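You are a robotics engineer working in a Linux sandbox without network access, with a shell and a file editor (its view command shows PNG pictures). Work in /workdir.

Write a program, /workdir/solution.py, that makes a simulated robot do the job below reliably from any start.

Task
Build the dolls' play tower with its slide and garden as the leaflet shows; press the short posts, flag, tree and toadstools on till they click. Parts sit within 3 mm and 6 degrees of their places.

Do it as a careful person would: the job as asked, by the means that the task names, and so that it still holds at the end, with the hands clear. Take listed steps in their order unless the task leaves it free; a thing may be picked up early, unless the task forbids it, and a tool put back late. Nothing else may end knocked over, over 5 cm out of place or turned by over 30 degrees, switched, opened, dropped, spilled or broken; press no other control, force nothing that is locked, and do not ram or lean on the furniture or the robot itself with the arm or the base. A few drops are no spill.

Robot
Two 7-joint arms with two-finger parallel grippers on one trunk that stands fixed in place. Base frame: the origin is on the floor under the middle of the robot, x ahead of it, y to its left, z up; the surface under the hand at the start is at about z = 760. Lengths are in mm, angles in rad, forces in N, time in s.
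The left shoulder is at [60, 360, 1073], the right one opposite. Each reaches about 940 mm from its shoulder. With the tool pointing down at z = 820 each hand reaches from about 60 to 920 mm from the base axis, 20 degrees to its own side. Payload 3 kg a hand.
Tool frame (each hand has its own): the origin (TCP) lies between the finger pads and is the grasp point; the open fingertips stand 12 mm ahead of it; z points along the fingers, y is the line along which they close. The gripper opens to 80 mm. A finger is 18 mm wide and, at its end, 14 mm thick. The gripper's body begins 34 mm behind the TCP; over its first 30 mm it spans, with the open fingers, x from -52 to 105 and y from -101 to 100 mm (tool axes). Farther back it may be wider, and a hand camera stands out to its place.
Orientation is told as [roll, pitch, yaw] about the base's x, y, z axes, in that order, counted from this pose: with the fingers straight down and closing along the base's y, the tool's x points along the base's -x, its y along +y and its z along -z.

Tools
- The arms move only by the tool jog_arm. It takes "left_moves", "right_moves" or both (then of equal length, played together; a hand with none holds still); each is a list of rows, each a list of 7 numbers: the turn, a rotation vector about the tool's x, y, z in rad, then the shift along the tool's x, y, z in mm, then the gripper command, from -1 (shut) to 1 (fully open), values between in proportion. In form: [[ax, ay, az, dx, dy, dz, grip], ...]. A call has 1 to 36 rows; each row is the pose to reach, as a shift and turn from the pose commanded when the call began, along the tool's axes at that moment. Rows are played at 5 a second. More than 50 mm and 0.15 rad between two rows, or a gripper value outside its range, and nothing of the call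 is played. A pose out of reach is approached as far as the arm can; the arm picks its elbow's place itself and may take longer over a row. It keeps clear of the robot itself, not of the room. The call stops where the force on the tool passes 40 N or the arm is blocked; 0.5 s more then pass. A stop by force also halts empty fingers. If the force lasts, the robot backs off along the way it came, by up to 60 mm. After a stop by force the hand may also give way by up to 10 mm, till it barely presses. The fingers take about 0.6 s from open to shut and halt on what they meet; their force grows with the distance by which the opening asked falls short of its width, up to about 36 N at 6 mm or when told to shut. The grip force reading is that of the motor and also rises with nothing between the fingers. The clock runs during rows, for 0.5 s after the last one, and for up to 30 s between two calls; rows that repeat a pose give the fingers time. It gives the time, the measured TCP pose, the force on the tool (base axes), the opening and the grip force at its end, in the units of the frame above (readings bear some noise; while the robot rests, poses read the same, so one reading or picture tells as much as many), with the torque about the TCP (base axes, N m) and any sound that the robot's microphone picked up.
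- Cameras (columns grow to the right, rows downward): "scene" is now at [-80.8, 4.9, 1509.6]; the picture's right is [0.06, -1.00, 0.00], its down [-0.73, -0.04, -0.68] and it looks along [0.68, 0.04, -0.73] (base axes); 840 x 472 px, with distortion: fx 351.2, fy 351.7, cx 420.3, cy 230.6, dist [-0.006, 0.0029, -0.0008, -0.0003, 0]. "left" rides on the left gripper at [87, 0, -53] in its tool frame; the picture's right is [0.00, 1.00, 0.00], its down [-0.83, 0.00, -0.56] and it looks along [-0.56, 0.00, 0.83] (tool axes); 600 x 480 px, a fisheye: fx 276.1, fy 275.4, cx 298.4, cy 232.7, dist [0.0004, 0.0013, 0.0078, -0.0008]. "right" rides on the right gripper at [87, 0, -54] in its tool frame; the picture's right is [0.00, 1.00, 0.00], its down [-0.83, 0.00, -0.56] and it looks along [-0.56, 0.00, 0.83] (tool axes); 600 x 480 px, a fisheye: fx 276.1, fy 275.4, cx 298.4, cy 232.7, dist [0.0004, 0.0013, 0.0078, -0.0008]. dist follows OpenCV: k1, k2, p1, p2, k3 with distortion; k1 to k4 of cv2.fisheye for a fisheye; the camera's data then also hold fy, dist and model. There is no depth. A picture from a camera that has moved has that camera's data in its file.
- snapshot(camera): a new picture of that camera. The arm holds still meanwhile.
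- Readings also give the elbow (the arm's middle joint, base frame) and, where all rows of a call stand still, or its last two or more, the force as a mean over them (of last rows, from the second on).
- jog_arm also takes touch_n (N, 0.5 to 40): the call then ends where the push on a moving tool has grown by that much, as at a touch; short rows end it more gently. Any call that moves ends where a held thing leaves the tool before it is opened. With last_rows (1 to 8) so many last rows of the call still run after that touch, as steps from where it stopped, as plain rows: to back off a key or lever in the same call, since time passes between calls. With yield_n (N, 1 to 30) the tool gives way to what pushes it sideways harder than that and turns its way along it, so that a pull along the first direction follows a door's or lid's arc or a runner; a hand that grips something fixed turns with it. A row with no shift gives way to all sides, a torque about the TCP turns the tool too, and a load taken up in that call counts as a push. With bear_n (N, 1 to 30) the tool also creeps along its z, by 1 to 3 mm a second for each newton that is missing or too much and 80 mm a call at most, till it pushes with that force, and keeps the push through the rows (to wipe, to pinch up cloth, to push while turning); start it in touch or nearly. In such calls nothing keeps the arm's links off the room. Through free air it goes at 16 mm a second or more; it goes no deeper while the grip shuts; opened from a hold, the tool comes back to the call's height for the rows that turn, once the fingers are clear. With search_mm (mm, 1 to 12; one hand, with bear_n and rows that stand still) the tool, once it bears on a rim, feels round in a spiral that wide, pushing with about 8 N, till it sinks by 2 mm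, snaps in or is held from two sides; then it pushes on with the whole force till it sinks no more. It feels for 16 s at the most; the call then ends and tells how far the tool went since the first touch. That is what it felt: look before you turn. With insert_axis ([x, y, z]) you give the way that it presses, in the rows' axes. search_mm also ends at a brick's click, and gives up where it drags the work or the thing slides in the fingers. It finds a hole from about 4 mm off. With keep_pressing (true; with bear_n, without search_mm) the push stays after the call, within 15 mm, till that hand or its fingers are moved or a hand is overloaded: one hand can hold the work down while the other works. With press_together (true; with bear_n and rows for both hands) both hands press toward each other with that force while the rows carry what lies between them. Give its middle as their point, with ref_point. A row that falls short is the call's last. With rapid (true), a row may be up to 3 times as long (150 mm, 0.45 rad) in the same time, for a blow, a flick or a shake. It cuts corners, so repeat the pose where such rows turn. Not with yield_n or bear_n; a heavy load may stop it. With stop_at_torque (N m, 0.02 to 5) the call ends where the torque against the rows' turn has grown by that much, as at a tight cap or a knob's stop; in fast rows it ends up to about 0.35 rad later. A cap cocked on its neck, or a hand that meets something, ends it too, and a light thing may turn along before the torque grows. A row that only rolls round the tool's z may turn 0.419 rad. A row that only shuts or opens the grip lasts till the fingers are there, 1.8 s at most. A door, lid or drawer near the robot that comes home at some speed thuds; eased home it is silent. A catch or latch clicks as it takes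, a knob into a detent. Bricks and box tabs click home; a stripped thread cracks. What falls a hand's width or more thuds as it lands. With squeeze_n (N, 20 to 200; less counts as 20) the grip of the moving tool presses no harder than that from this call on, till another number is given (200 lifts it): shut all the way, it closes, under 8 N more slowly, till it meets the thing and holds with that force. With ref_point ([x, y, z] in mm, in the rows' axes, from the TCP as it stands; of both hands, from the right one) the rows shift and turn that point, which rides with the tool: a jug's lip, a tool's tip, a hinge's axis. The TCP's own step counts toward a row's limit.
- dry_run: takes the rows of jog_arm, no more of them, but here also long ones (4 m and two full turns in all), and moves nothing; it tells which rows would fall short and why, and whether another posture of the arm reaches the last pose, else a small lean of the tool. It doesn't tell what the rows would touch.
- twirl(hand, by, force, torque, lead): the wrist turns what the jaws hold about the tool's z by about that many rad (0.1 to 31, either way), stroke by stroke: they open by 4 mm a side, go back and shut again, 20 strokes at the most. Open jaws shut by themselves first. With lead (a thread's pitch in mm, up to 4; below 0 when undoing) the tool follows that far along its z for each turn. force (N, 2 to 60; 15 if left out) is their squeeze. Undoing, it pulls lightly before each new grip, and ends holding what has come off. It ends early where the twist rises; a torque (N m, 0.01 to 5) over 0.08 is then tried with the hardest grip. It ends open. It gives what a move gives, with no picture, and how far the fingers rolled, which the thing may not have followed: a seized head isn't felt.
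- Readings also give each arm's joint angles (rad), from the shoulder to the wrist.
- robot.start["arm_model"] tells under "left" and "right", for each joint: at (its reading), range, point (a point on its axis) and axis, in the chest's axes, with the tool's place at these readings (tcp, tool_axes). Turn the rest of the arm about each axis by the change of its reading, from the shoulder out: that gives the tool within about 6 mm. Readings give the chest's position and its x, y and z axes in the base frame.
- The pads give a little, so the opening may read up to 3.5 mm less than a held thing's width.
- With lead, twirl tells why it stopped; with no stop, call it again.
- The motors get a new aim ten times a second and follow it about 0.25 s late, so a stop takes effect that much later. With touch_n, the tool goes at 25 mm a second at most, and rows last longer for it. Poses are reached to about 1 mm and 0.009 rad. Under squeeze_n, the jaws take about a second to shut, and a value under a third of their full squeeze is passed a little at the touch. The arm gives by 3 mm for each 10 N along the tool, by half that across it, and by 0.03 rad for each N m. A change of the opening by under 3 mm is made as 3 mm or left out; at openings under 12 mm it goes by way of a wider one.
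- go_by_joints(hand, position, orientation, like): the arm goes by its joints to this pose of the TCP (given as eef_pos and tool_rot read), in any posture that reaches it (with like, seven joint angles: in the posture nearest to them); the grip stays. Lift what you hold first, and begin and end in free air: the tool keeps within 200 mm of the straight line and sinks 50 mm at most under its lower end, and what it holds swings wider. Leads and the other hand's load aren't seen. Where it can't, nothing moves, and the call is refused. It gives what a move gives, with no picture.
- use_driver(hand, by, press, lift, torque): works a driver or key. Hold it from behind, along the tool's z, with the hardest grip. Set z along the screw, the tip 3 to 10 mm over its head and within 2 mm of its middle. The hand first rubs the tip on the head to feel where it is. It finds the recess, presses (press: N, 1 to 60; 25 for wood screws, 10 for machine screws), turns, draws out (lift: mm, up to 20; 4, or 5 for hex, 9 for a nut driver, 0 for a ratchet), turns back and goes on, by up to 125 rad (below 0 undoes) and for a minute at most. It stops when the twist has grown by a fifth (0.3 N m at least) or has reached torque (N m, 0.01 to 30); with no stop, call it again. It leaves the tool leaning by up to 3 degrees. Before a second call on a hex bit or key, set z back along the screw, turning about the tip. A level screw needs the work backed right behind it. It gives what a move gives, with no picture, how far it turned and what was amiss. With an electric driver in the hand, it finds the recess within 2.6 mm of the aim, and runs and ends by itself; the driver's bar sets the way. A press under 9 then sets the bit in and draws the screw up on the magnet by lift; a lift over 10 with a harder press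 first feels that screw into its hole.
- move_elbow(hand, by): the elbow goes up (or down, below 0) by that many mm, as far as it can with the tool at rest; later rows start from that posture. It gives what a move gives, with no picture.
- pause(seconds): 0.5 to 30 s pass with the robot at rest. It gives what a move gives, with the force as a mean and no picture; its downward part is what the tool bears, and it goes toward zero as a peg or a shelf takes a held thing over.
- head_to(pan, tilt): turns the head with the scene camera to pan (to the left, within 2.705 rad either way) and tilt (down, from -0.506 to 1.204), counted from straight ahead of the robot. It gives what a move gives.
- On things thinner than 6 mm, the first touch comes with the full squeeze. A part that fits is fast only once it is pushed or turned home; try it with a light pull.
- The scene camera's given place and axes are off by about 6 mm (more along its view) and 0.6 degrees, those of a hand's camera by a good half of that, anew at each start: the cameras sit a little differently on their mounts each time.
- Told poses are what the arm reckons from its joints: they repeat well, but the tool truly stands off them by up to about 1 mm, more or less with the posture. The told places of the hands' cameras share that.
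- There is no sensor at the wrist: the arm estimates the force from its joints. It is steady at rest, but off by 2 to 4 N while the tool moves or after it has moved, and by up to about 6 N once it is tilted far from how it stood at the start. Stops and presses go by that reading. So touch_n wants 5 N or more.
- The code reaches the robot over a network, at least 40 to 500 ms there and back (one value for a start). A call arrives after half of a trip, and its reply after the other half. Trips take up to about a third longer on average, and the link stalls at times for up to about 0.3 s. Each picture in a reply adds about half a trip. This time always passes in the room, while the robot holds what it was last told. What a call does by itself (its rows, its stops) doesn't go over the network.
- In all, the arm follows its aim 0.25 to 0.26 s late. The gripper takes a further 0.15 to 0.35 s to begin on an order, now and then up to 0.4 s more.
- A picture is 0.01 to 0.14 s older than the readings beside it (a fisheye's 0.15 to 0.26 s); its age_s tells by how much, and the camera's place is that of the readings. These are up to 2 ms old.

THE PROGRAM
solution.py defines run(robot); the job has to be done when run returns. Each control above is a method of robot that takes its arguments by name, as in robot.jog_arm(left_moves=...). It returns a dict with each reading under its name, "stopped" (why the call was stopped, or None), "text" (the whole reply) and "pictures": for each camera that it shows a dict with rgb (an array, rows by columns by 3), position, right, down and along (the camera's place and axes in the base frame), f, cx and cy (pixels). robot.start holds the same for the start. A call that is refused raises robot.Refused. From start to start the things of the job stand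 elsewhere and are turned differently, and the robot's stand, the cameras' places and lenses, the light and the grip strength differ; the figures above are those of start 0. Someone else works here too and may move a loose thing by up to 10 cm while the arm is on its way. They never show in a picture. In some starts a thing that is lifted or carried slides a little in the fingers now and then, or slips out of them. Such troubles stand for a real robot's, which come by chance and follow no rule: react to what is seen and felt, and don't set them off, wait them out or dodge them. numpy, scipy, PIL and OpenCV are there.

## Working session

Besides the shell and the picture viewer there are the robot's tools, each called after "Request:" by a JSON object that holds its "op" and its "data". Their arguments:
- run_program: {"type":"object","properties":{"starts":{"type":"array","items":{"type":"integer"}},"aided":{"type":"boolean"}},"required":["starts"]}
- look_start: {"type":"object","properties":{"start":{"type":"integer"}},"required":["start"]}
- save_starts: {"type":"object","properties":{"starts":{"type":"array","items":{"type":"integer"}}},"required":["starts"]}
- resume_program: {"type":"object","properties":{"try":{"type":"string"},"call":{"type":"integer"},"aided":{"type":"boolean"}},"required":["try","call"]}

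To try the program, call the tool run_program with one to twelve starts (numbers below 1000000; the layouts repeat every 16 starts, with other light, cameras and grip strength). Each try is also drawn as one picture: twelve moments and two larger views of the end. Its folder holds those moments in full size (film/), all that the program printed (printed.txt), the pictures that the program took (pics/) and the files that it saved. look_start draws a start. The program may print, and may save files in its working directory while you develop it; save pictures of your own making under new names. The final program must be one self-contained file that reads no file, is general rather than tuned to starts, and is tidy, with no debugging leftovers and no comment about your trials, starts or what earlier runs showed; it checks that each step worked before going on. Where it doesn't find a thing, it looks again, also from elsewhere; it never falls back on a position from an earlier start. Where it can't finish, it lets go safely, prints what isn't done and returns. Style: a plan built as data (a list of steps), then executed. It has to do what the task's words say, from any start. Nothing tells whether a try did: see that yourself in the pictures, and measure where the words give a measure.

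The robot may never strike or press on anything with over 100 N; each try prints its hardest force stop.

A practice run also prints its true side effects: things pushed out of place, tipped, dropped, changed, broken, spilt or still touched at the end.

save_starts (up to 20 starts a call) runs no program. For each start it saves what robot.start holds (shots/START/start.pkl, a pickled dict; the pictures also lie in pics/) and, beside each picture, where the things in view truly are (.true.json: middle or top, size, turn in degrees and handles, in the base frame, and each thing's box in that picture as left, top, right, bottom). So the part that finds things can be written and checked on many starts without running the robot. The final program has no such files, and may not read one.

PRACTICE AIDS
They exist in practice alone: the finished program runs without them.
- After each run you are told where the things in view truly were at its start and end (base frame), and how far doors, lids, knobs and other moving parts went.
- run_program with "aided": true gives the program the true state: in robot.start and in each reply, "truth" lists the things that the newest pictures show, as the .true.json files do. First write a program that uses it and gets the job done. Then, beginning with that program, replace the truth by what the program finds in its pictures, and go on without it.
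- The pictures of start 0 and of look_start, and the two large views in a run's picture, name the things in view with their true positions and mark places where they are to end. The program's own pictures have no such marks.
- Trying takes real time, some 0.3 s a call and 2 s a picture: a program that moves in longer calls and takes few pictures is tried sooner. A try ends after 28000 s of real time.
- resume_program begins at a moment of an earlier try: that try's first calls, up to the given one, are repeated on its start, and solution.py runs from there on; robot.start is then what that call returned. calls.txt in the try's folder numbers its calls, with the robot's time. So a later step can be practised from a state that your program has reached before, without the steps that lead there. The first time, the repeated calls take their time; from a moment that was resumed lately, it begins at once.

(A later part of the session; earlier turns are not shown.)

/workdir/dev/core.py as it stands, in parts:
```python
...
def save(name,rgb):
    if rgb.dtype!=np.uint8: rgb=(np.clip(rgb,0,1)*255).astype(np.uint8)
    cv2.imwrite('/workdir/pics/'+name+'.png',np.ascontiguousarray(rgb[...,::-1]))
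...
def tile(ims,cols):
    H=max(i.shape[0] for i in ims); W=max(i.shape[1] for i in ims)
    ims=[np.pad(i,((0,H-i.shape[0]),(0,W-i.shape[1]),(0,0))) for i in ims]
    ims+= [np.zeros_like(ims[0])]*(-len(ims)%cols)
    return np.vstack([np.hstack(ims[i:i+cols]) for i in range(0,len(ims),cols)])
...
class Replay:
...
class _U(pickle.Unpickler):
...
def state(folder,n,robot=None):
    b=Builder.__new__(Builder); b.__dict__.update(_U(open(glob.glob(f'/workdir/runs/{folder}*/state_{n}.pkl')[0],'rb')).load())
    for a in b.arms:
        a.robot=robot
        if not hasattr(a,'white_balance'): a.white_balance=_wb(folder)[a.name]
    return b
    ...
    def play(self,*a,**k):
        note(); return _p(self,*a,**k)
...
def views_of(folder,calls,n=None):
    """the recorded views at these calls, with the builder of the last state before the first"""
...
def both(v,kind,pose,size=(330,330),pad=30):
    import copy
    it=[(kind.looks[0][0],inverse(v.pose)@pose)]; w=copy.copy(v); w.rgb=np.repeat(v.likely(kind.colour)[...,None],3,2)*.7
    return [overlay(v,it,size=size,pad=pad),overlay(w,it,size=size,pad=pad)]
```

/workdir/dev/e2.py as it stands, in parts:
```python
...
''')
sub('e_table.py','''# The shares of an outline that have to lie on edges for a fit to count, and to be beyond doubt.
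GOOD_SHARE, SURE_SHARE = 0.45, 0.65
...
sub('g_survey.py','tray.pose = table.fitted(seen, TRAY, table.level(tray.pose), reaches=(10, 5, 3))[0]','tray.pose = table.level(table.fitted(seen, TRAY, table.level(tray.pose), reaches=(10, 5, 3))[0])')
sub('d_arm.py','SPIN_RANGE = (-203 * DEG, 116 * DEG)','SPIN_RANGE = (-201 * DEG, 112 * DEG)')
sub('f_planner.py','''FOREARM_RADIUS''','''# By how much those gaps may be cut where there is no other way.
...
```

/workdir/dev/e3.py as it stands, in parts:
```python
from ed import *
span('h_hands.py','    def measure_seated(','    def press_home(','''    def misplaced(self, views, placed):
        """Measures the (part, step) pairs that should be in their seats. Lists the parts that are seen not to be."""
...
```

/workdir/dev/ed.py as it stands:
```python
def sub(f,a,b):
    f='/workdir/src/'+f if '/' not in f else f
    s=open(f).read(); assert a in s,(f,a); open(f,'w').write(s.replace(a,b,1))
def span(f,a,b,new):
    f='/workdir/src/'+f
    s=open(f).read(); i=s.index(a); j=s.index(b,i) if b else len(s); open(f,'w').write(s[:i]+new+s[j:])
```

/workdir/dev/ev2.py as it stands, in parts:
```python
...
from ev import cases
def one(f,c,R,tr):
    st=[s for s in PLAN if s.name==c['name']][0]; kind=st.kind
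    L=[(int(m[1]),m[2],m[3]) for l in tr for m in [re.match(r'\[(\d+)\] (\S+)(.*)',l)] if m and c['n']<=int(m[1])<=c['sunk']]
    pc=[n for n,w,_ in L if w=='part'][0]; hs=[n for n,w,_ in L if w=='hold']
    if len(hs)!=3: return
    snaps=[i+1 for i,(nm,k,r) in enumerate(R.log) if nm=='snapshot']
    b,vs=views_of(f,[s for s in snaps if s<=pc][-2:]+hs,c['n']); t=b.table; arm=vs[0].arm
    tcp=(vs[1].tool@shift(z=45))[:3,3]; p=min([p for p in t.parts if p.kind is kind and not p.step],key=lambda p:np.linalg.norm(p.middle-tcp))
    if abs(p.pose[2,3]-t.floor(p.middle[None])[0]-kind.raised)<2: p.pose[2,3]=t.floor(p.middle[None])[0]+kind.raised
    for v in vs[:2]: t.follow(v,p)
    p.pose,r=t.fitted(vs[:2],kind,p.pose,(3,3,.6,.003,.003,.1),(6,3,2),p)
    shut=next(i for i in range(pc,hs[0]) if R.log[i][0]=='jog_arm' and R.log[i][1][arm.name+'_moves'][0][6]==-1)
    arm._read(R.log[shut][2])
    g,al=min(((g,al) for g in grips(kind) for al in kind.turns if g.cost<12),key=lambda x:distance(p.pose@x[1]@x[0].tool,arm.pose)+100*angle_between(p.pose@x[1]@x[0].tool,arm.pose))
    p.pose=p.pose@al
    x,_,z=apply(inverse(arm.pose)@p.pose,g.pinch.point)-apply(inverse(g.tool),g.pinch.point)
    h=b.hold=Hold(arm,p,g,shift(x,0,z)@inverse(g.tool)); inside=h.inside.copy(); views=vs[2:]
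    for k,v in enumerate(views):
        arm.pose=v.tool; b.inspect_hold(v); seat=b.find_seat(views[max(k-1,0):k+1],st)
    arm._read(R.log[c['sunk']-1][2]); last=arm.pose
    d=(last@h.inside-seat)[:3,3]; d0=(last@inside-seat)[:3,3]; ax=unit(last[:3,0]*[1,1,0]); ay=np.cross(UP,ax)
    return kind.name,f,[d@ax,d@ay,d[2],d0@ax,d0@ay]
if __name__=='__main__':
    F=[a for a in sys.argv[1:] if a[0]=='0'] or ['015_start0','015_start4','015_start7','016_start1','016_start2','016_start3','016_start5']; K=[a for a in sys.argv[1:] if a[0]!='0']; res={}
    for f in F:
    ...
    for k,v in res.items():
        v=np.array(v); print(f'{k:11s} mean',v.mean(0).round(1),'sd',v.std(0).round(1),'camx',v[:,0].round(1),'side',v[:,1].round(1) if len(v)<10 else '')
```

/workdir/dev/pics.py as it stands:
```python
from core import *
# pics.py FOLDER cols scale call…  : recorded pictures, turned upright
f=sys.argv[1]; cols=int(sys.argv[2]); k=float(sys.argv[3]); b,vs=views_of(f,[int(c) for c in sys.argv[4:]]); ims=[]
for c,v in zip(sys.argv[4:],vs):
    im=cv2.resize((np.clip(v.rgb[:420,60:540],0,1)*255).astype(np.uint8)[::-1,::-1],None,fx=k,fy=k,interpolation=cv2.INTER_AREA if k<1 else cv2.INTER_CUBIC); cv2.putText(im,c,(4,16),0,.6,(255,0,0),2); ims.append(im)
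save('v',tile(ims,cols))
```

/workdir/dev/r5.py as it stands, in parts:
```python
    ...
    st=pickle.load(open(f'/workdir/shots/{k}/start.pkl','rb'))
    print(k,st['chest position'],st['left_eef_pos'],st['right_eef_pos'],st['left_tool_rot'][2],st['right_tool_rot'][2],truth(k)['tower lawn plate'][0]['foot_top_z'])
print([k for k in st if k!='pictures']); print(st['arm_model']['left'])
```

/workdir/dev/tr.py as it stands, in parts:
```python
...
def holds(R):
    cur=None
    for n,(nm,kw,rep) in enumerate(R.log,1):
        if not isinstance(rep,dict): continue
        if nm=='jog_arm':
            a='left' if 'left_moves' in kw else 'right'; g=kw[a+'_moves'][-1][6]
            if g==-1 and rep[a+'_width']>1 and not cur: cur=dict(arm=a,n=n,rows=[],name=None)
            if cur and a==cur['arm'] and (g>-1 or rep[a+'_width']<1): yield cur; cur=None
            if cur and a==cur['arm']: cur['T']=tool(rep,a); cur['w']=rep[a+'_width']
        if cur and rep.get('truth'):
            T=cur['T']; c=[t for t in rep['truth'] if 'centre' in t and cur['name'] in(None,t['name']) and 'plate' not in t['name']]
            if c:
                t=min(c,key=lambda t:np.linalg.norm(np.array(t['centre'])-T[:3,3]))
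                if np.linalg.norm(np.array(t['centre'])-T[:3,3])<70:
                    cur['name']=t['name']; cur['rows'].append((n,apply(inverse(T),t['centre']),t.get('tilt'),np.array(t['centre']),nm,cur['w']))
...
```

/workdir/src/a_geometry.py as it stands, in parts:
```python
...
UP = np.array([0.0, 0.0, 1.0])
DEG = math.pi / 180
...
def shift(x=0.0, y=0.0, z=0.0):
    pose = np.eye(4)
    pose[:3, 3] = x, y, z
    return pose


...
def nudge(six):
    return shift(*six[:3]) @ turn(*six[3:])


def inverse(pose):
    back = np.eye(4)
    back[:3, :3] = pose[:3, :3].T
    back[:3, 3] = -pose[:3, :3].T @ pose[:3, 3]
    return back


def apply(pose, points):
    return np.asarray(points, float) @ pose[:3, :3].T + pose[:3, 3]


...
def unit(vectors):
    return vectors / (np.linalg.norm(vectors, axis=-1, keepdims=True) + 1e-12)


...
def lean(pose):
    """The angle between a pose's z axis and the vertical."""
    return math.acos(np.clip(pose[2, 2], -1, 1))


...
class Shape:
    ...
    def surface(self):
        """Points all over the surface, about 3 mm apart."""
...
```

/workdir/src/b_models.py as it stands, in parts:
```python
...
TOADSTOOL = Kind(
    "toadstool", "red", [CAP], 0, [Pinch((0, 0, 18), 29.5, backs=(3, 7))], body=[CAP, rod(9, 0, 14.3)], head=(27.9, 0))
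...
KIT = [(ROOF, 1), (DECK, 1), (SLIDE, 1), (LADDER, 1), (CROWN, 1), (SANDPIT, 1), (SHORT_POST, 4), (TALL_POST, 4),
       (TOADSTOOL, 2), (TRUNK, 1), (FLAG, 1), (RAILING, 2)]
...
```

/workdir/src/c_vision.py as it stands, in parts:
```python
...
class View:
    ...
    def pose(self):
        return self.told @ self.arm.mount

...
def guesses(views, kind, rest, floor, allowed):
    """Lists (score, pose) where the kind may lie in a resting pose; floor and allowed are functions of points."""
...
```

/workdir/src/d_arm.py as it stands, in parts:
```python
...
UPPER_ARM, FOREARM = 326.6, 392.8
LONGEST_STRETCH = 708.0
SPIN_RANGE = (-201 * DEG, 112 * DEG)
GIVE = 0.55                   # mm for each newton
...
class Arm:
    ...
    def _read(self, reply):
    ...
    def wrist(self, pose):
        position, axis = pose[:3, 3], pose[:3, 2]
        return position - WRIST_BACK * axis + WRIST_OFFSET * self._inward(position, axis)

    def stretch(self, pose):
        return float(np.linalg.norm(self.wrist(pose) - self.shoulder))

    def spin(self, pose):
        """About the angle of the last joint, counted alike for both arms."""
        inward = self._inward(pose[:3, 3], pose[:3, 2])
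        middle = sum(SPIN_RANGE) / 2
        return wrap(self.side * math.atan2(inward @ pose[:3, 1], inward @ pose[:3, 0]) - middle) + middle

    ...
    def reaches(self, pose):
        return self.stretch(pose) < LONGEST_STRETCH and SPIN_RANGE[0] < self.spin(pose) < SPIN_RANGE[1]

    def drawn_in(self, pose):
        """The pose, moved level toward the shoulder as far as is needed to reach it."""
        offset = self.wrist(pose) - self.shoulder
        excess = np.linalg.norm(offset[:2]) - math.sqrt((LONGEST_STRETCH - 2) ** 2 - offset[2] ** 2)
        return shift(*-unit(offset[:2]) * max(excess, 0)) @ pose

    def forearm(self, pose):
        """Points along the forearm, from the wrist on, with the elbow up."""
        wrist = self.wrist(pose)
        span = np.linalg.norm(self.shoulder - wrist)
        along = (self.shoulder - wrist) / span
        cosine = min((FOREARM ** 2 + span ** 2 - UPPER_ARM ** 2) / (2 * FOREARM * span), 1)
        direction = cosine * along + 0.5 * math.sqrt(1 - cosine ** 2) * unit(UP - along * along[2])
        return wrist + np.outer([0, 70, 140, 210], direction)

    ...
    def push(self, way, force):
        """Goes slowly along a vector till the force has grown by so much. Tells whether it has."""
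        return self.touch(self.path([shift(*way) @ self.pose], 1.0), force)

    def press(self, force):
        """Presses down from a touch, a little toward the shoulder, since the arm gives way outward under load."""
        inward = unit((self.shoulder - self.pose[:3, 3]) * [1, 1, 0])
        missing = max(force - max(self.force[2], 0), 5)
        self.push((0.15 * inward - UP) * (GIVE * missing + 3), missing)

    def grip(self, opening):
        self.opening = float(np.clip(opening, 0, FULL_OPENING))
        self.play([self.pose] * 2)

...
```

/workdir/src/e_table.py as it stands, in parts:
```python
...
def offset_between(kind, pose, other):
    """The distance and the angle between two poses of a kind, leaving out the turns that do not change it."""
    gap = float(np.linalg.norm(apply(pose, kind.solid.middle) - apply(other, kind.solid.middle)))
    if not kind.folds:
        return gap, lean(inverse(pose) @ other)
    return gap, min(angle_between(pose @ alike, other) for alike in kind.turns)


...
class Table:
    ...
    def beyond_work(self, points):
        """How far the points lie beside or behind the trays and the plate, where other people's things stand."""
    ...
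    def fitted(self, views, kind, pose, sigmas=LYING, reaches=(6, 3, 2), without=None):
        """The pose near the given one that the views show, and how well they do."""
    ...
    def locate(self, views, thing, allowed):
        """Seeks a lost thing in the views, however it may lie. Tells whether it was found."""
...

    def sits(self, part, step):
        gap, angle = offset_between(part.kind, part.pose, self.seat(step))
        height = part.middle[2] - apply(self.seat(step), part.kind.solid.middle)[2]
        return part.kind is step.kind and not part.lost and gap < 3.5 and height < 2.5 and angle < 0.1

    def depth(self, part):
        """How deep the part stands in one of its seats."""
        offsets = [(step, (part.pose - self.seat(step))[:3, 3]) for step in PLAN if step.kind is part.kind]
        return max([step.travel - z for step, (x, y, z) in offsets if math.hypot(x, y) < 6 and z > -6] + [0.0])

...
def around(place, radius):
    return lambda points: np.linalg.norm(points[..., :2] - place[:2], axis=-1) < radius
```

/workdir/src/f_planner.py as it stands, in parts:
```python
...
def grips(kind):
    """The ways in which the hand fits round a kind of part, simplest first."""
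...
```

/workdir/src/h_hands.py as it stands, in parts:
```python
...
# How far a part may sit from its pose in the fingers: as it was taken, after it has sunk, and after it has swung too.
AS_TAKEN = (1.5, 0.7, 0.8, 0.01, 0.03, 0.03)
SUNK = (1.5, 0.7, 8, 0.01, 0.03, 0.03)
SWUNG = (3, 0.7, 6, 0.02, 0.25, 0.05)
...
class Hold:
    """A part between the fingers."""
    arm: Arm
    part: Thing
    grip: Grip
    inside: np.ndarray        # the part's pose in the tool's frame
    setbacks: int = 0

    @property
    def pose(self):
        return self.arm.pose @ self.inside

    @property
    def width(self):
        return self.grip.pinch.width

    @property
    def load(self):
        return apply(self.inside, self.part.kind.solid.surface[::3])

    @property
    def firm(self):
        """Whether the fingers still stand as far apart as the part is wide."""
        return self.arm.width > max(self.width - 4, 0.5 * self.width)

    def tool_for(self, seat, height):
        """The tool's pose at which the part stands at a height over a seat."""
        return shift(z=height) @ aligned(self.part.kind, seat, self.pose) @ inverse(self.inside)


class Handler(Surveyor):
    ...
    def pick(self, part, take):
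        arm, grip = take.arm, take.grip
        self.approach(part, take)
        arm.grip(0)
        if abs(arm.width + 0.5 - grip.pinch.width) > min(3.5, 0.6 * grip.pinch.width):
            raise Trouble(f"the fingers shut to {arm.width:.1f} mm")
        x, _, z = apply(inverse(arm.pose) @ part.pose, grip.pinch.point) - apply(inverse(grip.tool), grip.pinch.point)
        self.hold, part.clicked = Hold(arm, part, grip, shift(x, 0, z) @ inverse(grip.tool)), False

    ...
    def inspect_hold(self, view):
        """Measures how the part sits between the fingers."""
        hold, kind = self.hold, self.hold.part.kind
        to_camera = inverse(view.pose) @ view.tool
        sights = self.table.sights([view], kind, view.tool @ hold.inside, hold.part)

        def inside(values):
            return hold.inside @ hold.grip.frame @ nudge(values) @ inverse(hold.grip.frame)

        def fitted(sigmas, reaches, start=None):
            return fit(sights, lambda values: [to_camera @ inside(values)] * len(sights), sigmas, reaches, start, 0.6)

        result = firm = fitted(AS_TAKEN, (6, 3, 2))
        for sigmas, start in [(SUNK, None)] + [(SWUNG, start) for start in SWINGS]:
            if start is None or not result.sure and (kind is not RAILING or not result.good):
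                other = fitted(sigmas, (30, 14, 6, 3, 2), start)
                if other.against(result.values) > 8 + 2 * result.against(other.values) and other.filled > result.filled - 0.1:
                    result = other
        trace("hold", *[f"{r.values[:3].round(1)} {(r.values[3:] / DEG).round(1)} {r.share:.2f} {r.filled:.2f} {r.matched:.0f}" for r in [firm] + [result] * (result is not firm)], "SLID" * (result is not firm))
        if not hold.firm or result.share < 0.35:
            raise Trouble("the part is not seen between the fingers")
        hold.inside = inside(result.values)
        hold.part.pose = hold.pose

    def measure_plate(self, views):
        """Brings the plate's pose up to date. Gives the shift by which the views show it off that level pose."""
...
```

```bash
cd /workdir/dev; python - <<'E'
from ed import *
sub('h_hands.py','''    inside: np.ndarray        # the part's pose in the tool's frame
''','''    inside: np.ndarray        # the part's pose in the tool's frame
    taken: np.ndarray         # that pose when it was taken, or when it was last seen to have slid
''')
sub('h_hands.py','''        self.hold, part.clicked = Hold(arm, part, grip, shift(x, 0, z) @ inverse(grip.tool)), False''','''        inside = shift(x, 0, z) @ inverse(grip.tool)
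        self.hold, part.clicked = Hold(arm, part, grip, inside, inside), False''')
sub('h_hands.py','return hold.inside @ hold.grip.frame @ nudge(values)','return hold.taken @ hold.grip.frame @ nudge(values)')
sub('h_hands.py','''        hold.inside = inside(result.values)
''','''        hold.inside = inside(result.values)
        if result is not firm:
            hold.taken = hold.inside
''')
s=open('ev2.py').read()
s=s.replace("shift(x,0,z)@inverse(g.tool));","shift(x,0,z)@inverse(g.tool),shift(x,0,z)@inverse(g.tool));")
open('ev2.py','w').write(s)
s=s.replace("    return kind.name,f,[d@ax,d@ay,d[2],d0@ax,d0@ay]","""    out=[[d0@ax,d0@ay]]
    for o in OPT:
        core.AS_TAKEN=o; h.inside=h.taken=inside; arm.pose=views[-1].tool; b.inspect_hold(views[-1]); d=(last@h.inside-seat)[:3,3]; out.append([d@ax,d@ay] if h.taken is inside else [9,9])
    return kind.name,f,out""").replace("def one(","OPT=[(1.5,.7,.8,.01,.03,.03),(.7,.7,.5,.01,.01,.03),(.7,.7,.8,.01,.003,.03),(.3,.7,.3,.01,.003,.03),(.15,.7,.15,.01,.001,.03),(.07,.7,.07,.01,.0005,.03)]\ndef one(")
s=s[:s.index("        v=np.array(v); print")]+"""        v=np.array(v); ok=(np.abs(v)<8.9).all((1,2)); w=v[ok]; print(f'{k:11s}',len(w),'/',len(v),'x mean',w[...,0].mean(0).round(1),'sd',w[...,0].std(0).round(1),'side rms',np.sqrt((w[...,1]**2).mean(0)).round(1))
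"""
open('ev3.py','w').write(s)
E
time python ev3.py
```

```text
short post  21 / 22 x mean [1.  0.9 0.9 1.  1.  1.  1. ] sd [0.8 0.9 0.9 0.8 0.8 0.8 0.8] side rms [0.7 0.5 0.5 0.5 0.5 0.5 0.6]
ladder      2 / 3 x mean [-0.6  1.4  0.4  0.4 -0.3 -0.5 -0.6] sd [0.2 0.5 0.3 0.4 0.3 0.3 0.2] side rms [0.6 0.1 0.1 0.1 0.2 0.3 0.3]
railing     7 / 11 x mean [-0.5 -0.4 -0.5 -0.5 -0.5 -0.5 -0.5] sd [1.2 0.9 1.1 1.1 1.2 1.2 1.2] side rms [0.4 0.4 0.5 0.5 0.5 0.5 0.5]
deck        1 / 6 x mean [-0.   0.6  0.6  0.6  0.4  0.3  0.3] sd [0. 0. 0. 0. 0. 0. 0.] side rms [1.7 0.7 0.7 0.7 0.7 0.7 0.6]
slide       2 / 4 x mean [-0.7 -0.2 -0.2 -0.3 -0.5 -0.8 -0.8] sd [0.3 0.  0.  0.  0.1 0.2 0.2] side rms [1.7 0.7 0.7 0.8 0.8 0.8 0.8]
tall post   18 / 24 x mean [0.2 0.4 0.2 0.2 0.1 0.2 0.2] sd [0.8 0.6 0.7 0.7 0.7 0.8 0.8] side rms [0.7 0.4 0.4 0.4 0.4 0.4 0.4]
roof        4 / 6 x mean [-0.6 -0.7 -0.7 -0.6 -0.6 -0.6 -0.6] sd [0.5 0.5 0.5 0.4 0.5 0.5 0.5] side rms [1.  0.5 0.5 0.5 0.5 0.5 0.5]
trunk       4 / 6 x mean [1.1 0.6 0.6 0.8 0.9 1.1 1.1] sd [1.5 0.9 1.  1.2 1.3 1.5 1.5] side rms [0.7 0.6 0.6 0.6 0.6 0.6 0.6]
toadstool   4 / 4 x mean [1.1 1.1 1.1 1.1 1.1 1.1 1.1] sd [0.8 0.8 0.8 0.7 0.8 0.8 0.8] side rms [1.6 1.1 1.1 1.1 1.1 1.1 1.3]
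crown       2 / 2 x mean [0.4 0.3 0.4 0.4 0.5 0.5 0.5] sd [0.7 0.8 0.8 0.7 0.7 0.7 0.7] side rms [1.7 0.7 0.8 0.8 0.8 0.8 0.8]
flag        1 / 3 x mean [0.8 1.  1.  1.  0.9 0.9 0.9] sd [0. 0. 0. 0. 0. 0. 0.] side rms [0.2 0.2 0.2 0.2 0.2 0.2 0.2]
real	1m51.919s
user	1m55.767s
sys	0m1.568s
```

```bash
cd /workdir/dev; python - <<'E'
from ed import *
sub('h_hands.py','AS_TAKEN = (1.5, 0.7, 0.8, 0.01, 0.03, 0.03)\nSUNK = (1.5, 0.7, 8, 0.01, 0.03, 0.03)','AS_TAKEN = (1, 0.7, 0.8, 0.01, 0.012, 0.03)\nSUNK = (1.5, 0.7, 8, 0.01, 0.02, 0.03)')
from core import *
R=Replay('016_start3')
for i in range(194,201):
    nm,k,r=R.log[i]
    if nm!='jog_arm': continue
    print(i+1,{a:b for a,b in k.items() if 'moves' not in a},np.array(k['left_moves'])[[0,-1]].round(2).tolist(),len(k['left_moves']),r['left_eef_pos'],r['left_ft_force'],r['left_width'],r['stopped'],r['left_joint angles'])
print(R.log[197][2]['text'][:900])
R=Replay('016_start2')
for i in range(636,646):
    nm,k,r=R.log[i]
    if nm=='jog_arm': print(i+1,len(k.get('right_moves',[])),r['right_eef_pos'],r['right_tool_rot'],r['stopped'],r['right_joint angles'])
E
```

```text
195 {'touch_n': np.float64(15.8)} [[0.0, 0.0, 0.0, 0.09, 0.06, 0.98, -1.0], [0.0, 0.0, 0.0, 1.04, 0.76, 11.75, -1.0]] 14 [734.5, 47.4, 824.7] [-1.1, 1.5, 0.8] 14.9 stopped in row 12 (left hand): the force on the tool changed by as much as was asked; the commanded pose now lies on the row's line, as far along as the tool got [0.367, 0.939, 0.094, 1.264, -0.082, 0.976, 0.576]
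196 {'touch_n': np.float64(26.2)} [[0.0, 0.0, 0.0, 0.09, 0.07, 0.97, -1.0], [0.0, 0.0, 0.0, 1.7, 1.19, 17.48, -1.0]] 20 [734.1, 47.6, 823.3] [-5.6, 2.5, 25.8] 14.9 None [0.368, 0.937, 0.093, 1.272, -0.084, 0.962, 0.578]
197 {} [[0.0, 0.0, 0.0, 0.0, 0.0, 0.0, -0.34], [0.0, 0.0, 0.0, 0.0, 0.0, 0.0, -0.34]] 2 [734.5, 47.6, 823.4] [-0.1, -0.1, -1.4] 25.7 None [0.367, 0.934, 0.093, 1.278, -0.084, 0.956, 0.578]
198 {'touch_n': 9.0} [[0.0, 0.0, 0.0, -0.0, 0.0, -15.0, -0.34], [0.0, 0.0, 0.0, 0.0, 0.0, -45.0, -0.34]] 5 [733.3, 48.4, 851.8] [0.2, 1.4, -3.8] 25.7 None [0.367, 0.89, 0.094, 1.276, -0.079, 1.016, 0.576]
199 {} [[0.0, 0.0, 0.0, 0.0, 0.0, 0.0, -0.34], [0.0, 0.0, 0.0, 0.0, 0.0, 0.0, -0.34]] 2 [733.4, 48.4, 851.8] [0.4, 1.4, -3.8] 25.7 None [0.367, 0.892, 0.094, 1.276, -0.079, 1.016, 0.576]
200 {'touch_n': 9.0} [[0.0, 0.0, 0.0, 0.0, 0.0, -15.0, -0.34], [0.0, 0.0, 0.0, 0.0, 0.0, -45.0, -0.34]] 5 [735.3, 48.4, 896.3] [1.5, 0.9, -1.2] 25.7 None [0.363, 0.833, 0.098, 1.258, -0.073, 1.091, 0.571]
clock: 446.2
left_eef_pos: [733.3, 48.4, 851.8]
left_tool_rot: [0.012, 0.035, 0.106]
left_ft_force: [0.2, 1.4, -3.8]
left_mean force: [0.23, 1.29, -3.78]
left_wrist_torque: [-0.09, 0.03, -0.16]
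left_width: 25.7
left_grip_force: 0.1
left_joint angles: [0.367, 0.89, 0.094, 1.276, -0.079, 1.016, 0.576]
left_elbow: [334.8, 245.8, 1207.9]
right_eef_pos: [378.8, -520.0, 1098.1]
right_tool_rot: [0.002, 0.0, -0.461]
right_ft_force: [0.6, -0.3, -0.5]
right_mean force: [0.61, -0.35, -0.47]
right_wrist_torque: [0.11, -0.08, 0.23]
right_width: 26.1
right_grip_force: 0.0
right_joint angles: [-0.389, -0.625, -0.068, 2.592, -0.04, 1.173, 0.033]
right_elbow: [-50.9, -319.9, 1378.0]
left joints allow a turn about the tool's z of: [4.538, -1.745]
chest position: [-0.0, 0.1, 1073.0]
chest axes: [[1.0, 0.0, 0.0], [0.0, 1.0, 0.0], [0.0, 0.0, 1.0]]
head pan, tilt: [0.07, 0.792]
637 5 [380.7, -519.8, 1100.6] [0.0, 0.0, -0.463] None [-2.525, 1.007, 2.295, 2.527, -0.689, 1.456, 0.63]
638 0 [380.5, -520.1, 1100.4] [0.0, 0.0, -0.463] None [-2.525, 1.007, 2.295, 2.529, -0.691, 1.456, 0.63]
640 0 [380.6, -520.1, 1100.4] [0.0, 0.0, -0.463] None [-2.525, 1.007, 2.295, 2.529, -0.691, 1.457, 0.63]
642 0 [380.6, -520.1, 1100.4] [0.0, 0.0, -0.463] None [-2.525, 1.007, 2.295, 2.529, -0.691, 1.457, 0.63]
644 0 [380.7, -520.0, 1100.4] [0.0, 0.0, -0.463] None [-2.524, 1.007, 2.295, 2.529, -0.691, 1.457, 0.63]
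646 0 [380.6, -520.3, 1100.4] [0.0, 0.0, -0.463] None [-2.524, 1.009, 2.295, 2.529, -0.691, 1.457, 0.63]
```

```bash
cd /workdir/dev; python - <<'E'
from core import *
import glob
for f in ['015_start0','015_start4','015_start7','016_start1','016_start2','016_start3','016_start5']:
    R=Replay(f); b=state(f,min(int(x.split('state_')[1][:-4]) for x in glob.glob(f'/workdir/runs/{f}/state_*.pkl')))
    for arm in b.arms:
        J=[];prev=None
        for i,(nm,k,r) in enumerate(R.log):
            if nm!='jog_arm' or arm.name+'_moves' not in k: continue
            arm._read({**r,'heard':None}); j=r[arm.name+'_joint angles']; J.append(j+[arm.stretch(arm.pose)])
            if f=='016_start2' and arm.name=='right' and prev and abs(j[0]-prev[0])>0.5 and i>560: print(i+1,arm.pose[:3,3],round(arm.stretch(arm.pose)),round(arm.spin(arm.pose)/DEG),j)
            prev=j
        J=np.array(J); print(f,arm.name,J.min(0),J.max(0))
print(R.start['arm_model']['right']['range'])
E
```

```text
015_start0 left [ -2.15  -1.72  -0.09   0.86  -1.99   0.07  -3.62 172.64] [  0.46   1.06   1.98   3.03   1.39   1.93   1.29 704.95]
015_start0 right [ -2.52  -1.41  -0.25   0.81  -1.36   0.13  -2.72 327.91] [  0.69   1.24   2.35   2.68   1.56   1.48   1.03 705.68]
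015_start4 left [ -2.5   -0.86  -0.74   0.84  -1.39   0.02  -3.02 307.49] [  1.03   1.04   2.36   2.74   0.52   1.66   1.1  707.2 ]
015_start4 right [ -2.55  -0.95  -0.62   0.84  -1.47  -0.35  -3.17 246.87] [  0.71   1.18   2.54   2.8    1.66   1.8    2.08 706.58]
015_start7 left [ -2.53  -1.16  -0.18   0.85  -1.27   0.17  -3.26 344.67] [  0.77   1.34   2.56   2.59   1.33   1.49   1.61 706.42]
015_start7 right [ -1.46  -0.93  -0.5    0.85  -1.53   0.02  -3.31 261.34] [  0.96   1.08   1.37   2.88   0.65   1.54   2.05 705.98]
016_start1 left [ -2.54  -1.21  -0.37   0.81  -1.41   0.22  -3.2  334.05] [  0.91   1.23   2.55   2.6    1.23   1.88   1.67 707.68]
016_start1 right [ -2.54  -1.16  -0.62   0.78  -1.43   0.13  -3.22 315.81] [  1.01   1.18   2.54   2.62   1.06   1.89   1.72 709.79]
016_start2 left [ -2.55  -1.06  -0.15   0.84  -1.91   0.06  -3.54 186.67] [  0.46   1.14   2.52   3.03   1.32   1.63   1.51 706.61]
614 [ 722.4 -135.   960.7] 697 0 [-0.042, 1.004, 0.735, 0.942, -0.538, 1.723, 0.218]
620 [ 408.7 -483.2 1100.6] 362 -15 [-2.496, 0.901, 2.335, 2.527, -0.62, 1.351, 0.281]
630 [335.3 -64.3 959.5] 408 0 [-1.499, 0.099, 2.325, 2.414, -0.073, 1.152, 0.066]
636 [ 373.3 -477.7 1100.9] 338 -15 [-2.501, 1.063, 2.356, 2.595, -0.66, 1.454, 0.354]
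658 [ 722.2 -136.1  960.5] 696 0 [-0.108, 1.059, 0.899, 0.942, -0.672, 1.756, 0.264]
664 [ 407.3 -483.7 1100.3] 360 -15 [-2.484, 0.916, 2.328, 2.529, -0.635, 1.361, 0.295]
674 [335.8 -64.2 961.4] 409 0 [-1.496, 0.103, 2.321, 2.41, -0.073, 1.155, 0.072]
680 [ 372.4 -477.3 1101.6] 337 -15 [-2.482, 1.082, 2.353, 2.595, -0.677, 1.471, 0.382]
689 [671.7 -90.4 959.6] 666 0 [-0.152, 0.946, 0.935, 1.211, -0.632, 1.656, 0.316]
695 [ 404.1 -479.9 1099.5] 357 -15 [-2.492, 0.923, 2.339, 2.541, -0.628, 1.363, 0.293]
016_start2 right [ -2.54  -0.66  -0.31   0.86  -1.31   0.15  -2.94 286.86] [  0.96   1.11   2.36   2.74   0.3    1.76   1.86 705.94]
016_start3 left [ -2.54  -0.69  -0.33   0.83  -1.33   0.22  -2.81 355.9 ] [  0.7    1.09   2.32   2.58   0.32   1.71   1.15 706.53]
016_start3 right [ -2.41  -1.32  -0.24   0.76  -1.14   0.21  -3.64 339.31] [  0.84   1.11   2.5    2.64   1.38   1.98   1.71 707.49]
016_start5 left [ -0.66  -0.69  -0.47   0.85  -1.26   0.1   -2.88 355.  ] [  1.04   1.24   0.57   2.58   0.56   1.7    1.38 706.28]
016_start5 right [ -2.54  -1.22  -0.2    0.82  -1.36   0.1   -3.42 352.57] [  0.67   1.27   2.44   2.58   1.7    1.77   1.82 707.49]
[[-2.86234, 2.86234], [-1.72788, 1.72788], [-2.86234, 2.86234], [0.10472, 3.03687], [-2.86234, 2.86234], [-0.57596, 3.12414], [-3.64774, 2.07694]]
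```

```bash
cd /workdir/dev; python - <<'E'
from ed import *
sub('d_arm.py','LONGEST_STRETCH = 708.0','SHORTEST_STRETCH, LONGEST_STRETCH = 220.0, 708.0')
sub('d_arm.py','return self.stretch(pose) < LONGEST_STRETCH and','return SHORTEST_STRETCH < self.stretch(pose) < LONGEST_STRETCH and')
span('d_arm.py','    def drawn_in(','    def forearm(','''    def drawn_in(self, pose):
        """The pose, moved level toward the shoulder or away from it as far as is needed to reach it."""
        offset = self.wrist(pose) - self.shoulder
        least, most = (math.sqrt(max(span ** 2 - offset[2] ** 2, 0)) for span in (SHORTEST_STRETCH + 100, LONGEST_STRETCH - 2))
        return shift(*unit(offset[:2]) * np.clip(np.linalg.norm(offset[:2]), least, most) - offset[:2]) @ pose

''')
sub('d_arm.py','''        self.push((0.15 * inward - UP) * (GIVE * missing + 3), missing)
''','''        start, way = self.pose, (0.15 * inward - UP) * (GIVE * missing + 3)
        if not self.push(way, missing):
            # Rows count from the pose that was asked, which now lies beyond the one that the hand has.
            self.play([shift(*(self.pose - start)[:3, 3] - way) @ self.pose])
''')
span('e_table.py','    def sits(','    def depth(','''    def sits(self, part, step):
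        seat = self.seat(step)
        x, y, z = part.middle - apply(seat, part.kind.solid.middle)
        return (part.kind is step.kind and not part.lost and math.hypot(x, y) < 3.5 and -6 < z < 2.5
                and offset_between(part.kind, part.pose, seat)[1] < 0.1)

''')
E
cat > t44.py <<'E'
from core import *
for k,_ in KIT:
    print(k.name,[(round(lean(r)/DEG),round(apply(r,k.solid.surface.mean(0))[2],1)) for r in k.rests],len(grips(k)))
b,vs=views_of('016_start1',[610,612,614]); t=b.table
th=[p for p in t.parts if p.kind is TOADSTOOL and not p.step]; print([p.pose[:3,3] for p in th],t.plate.pose[:3,3])
E
python t44.py; sed -n '/\[59[0-9]\] state/,+16p' ../runs/016_start1/trace.txt | cut -c1-200; python pics.py 016_start1 3 1.1 610 612 614
```

```text
roof [(139, np.float64(34.4)), (0, np.float64(16.2))] 133
deck [(180, np.float64(4.1)), (0, np.float64(4.4))] 56
slide [(75, np.float64(47.2)), (0, np.float64(34.5)), (90, np.float64(25.1)), (148, np.float64(19.1)), (90, np.float64(24.9))] 120
ladder [(76, np.float64(18.7)), (90, np.float64(23.9)), (148, np.float64(39.0)), (0, np.float64(38.5)), (90, np.float64(24.1)), (109, np.float64(13.5))] 192
crown [(88, np.float64(22.8)), (51, np.float64(21.8)), (180, np.float64(22.2)), (0, np.float64(24.2))] 64
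sandpit [(0, np.float64(9.0)), (90, np.float64(22.0)), (180, np.float64(9.0))] 288
short post [(90, np.float64(8.4))] 81
tall post [(91, np.float64(8.1)), (0, np.float64(42.5))] 79
toadstool [(67, np.float64(14.1)), (90, np.float64(14.7)), (0, np.float64(15.8)), (143, np.float64(13.9)), (180, np.float64(12.1))] 64
trunk [(92, np.float64(8.7)), (0, np.float64(29.4))] 59
flag [(102, np.float64(7.1)), (90, np.float64(7.2)), (102, np.float64(7.1)), (90, np.float64(7.2)), (0, np.float64(14.4)), (102, np.float64(8.3))] 684
railing [(90, np.float64(28.0)), (180, np.float64(20.4)), (90, np.float64(3.0)), (0, np.float64(22.1))] 296
[array([ 576.45, -204.2 ,  763.39]), array([ 579.42, -263.44,  763.82])] [684.26 -24.78 760.  ]
[593] state toadstool 1
[593] == toadstool toadstool 1 left 24 24 (0, 0, 19) 3.3
[598] part [ 0.31 -0.46 -0.45  0.    0.    0.  ] 0.88 0.91 254
[603] hold [ 0.4 -0.   0.4] [0.  0.1 0. ] 0.85 1.00 122 
[603] plate [ 2.06  1.08 -0.63] [ 0.   -0.04  0.07] 0.91 500
[603] off [-4.04 13.45 58.29] 0.2
[604] TROUBLE stopped in row 5 (left hand): the held thing left the tool; the commanded pose is now the measured one
[614] locate toadstool
[622] locate toadstool
[630] locate toadstool
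[636] locate toadstool
[644] locate toadstool
[650] locate toadstool
[650] == toadstool toadstool 1 left 24 24 (0, 0, 19) 3.5
[656] part [-0.03 -0.04 -0.06  0.   -0.   -0.  ] 0.92 0.95 263
[661] hold [0.6 0.1 1. ] [-0.1  0.1 -0. ] 0.79 0.87 113 
[661] plate [ 0.93 -0.91  0.18] [ 0.02 -0.01 -0.12] 0.88 477
```

View /workdir/pics/v.png

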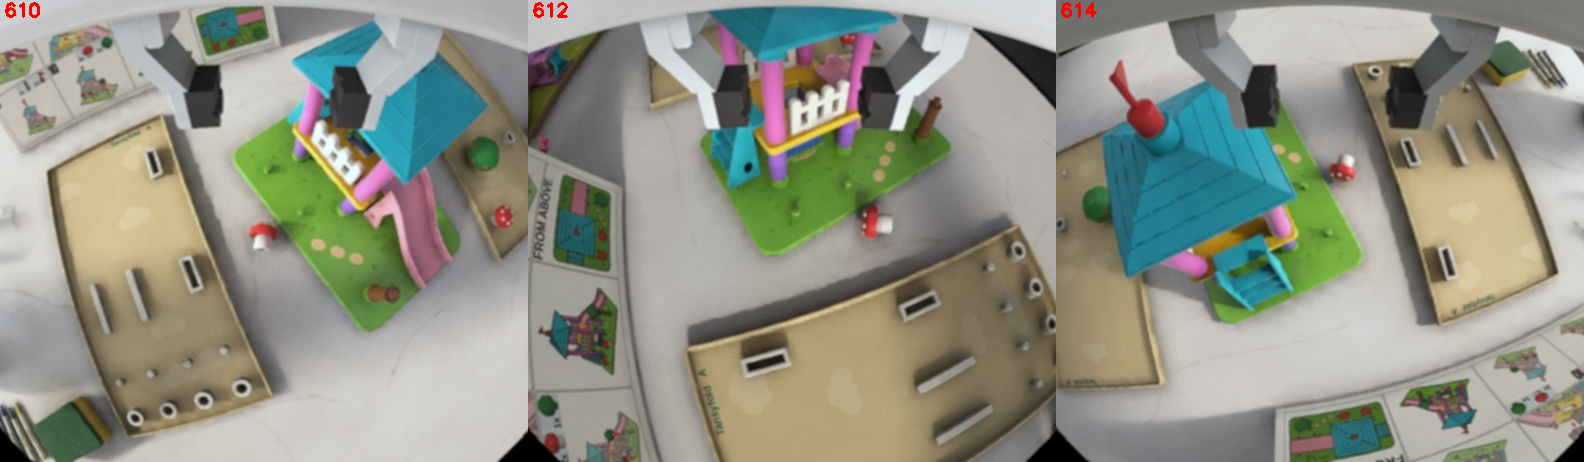

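```bash
cd /workdir/dev; cat > t44.py <<'E'
from core import *
b,vs=views_of('016_start1',[610,612,614]); t=b.table
th=[p for p in t.parts if p.kind is TOADSTOOL and not p.step][0]; th.lost=True
place=np.array([700,60,780]); allowed=lambda points: around(place, 260)(points) & (t.beyond_work(points) < 110)
ims=[]
for rest in TOADSTOOL.rests:
    t0=time.time(); g=sorted(guesses(vs,TOADSTOOL,rest,t.floor,allowed),key=lambda g:-g[0])
    print(round(lean(rest)/DEG),len(g),round(time.time()-t0,1))
    for s,p in g[:2]:
        pose,r=t.fitted(vs,TOADSTOOL,p,reaches=(8,5,3,2),without=th); print('  ',round(s,2),apply(p,TOADSTOOL.solid.middle),round(r.share,2),round(r.filled,2),round(r.matched),round(r.sought))
    if g and len(ims)<12:
        pose,r=t.fitted(vs,TOADSTOOL,g[0][1],reaches=(8,5,3,2),without=th)
        for v in vs: ims+=both(v,TOADSTOOL,pose,size=(250,250),pad=16)
t0=time.time(); print(t.locate(vs,th,allowed),time.time()-t0)
save('v',tile(ims,6))
E
python t44.py
```

```text
67 264 0.6
   0.58 [695.2   83.43 773.6 ] 0.48 0.78 101 217
   0.53 [689.22  90.69 773.6 ] 0.46 0.62 105 228
90 216 0.4
   0.71 [688.78  88.52 774.87] 0.56 0.9 122 215
   0.62 [689.94  90.06 774.87] 0.49 0.91 104 214
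0 10 0.1
   0.39 [690.    90.   773.95] 0.29 0.49 73 253
   0.29 [700.    82.5  773.95] 0.2 0.42 50 255
143 192 0.5
   0.54 [689.28  90.33 775.38] 0.43 0.65 101 235
   0.52 [688.64  89.36 775.38] 0.39 0.66 91 233
180 192 0.4
   0.36 [687.5   90.   773.95] 0.34 0.49 84 248
   0.36 [687.5   90.   773.95] 0.34 0.49 85 248
locate toadstool [706.  77. 767.] 71 0.58 0.81 124 [676.  95. 775.] 98 0.77 0.86 165
True 2.7245185375213623
```

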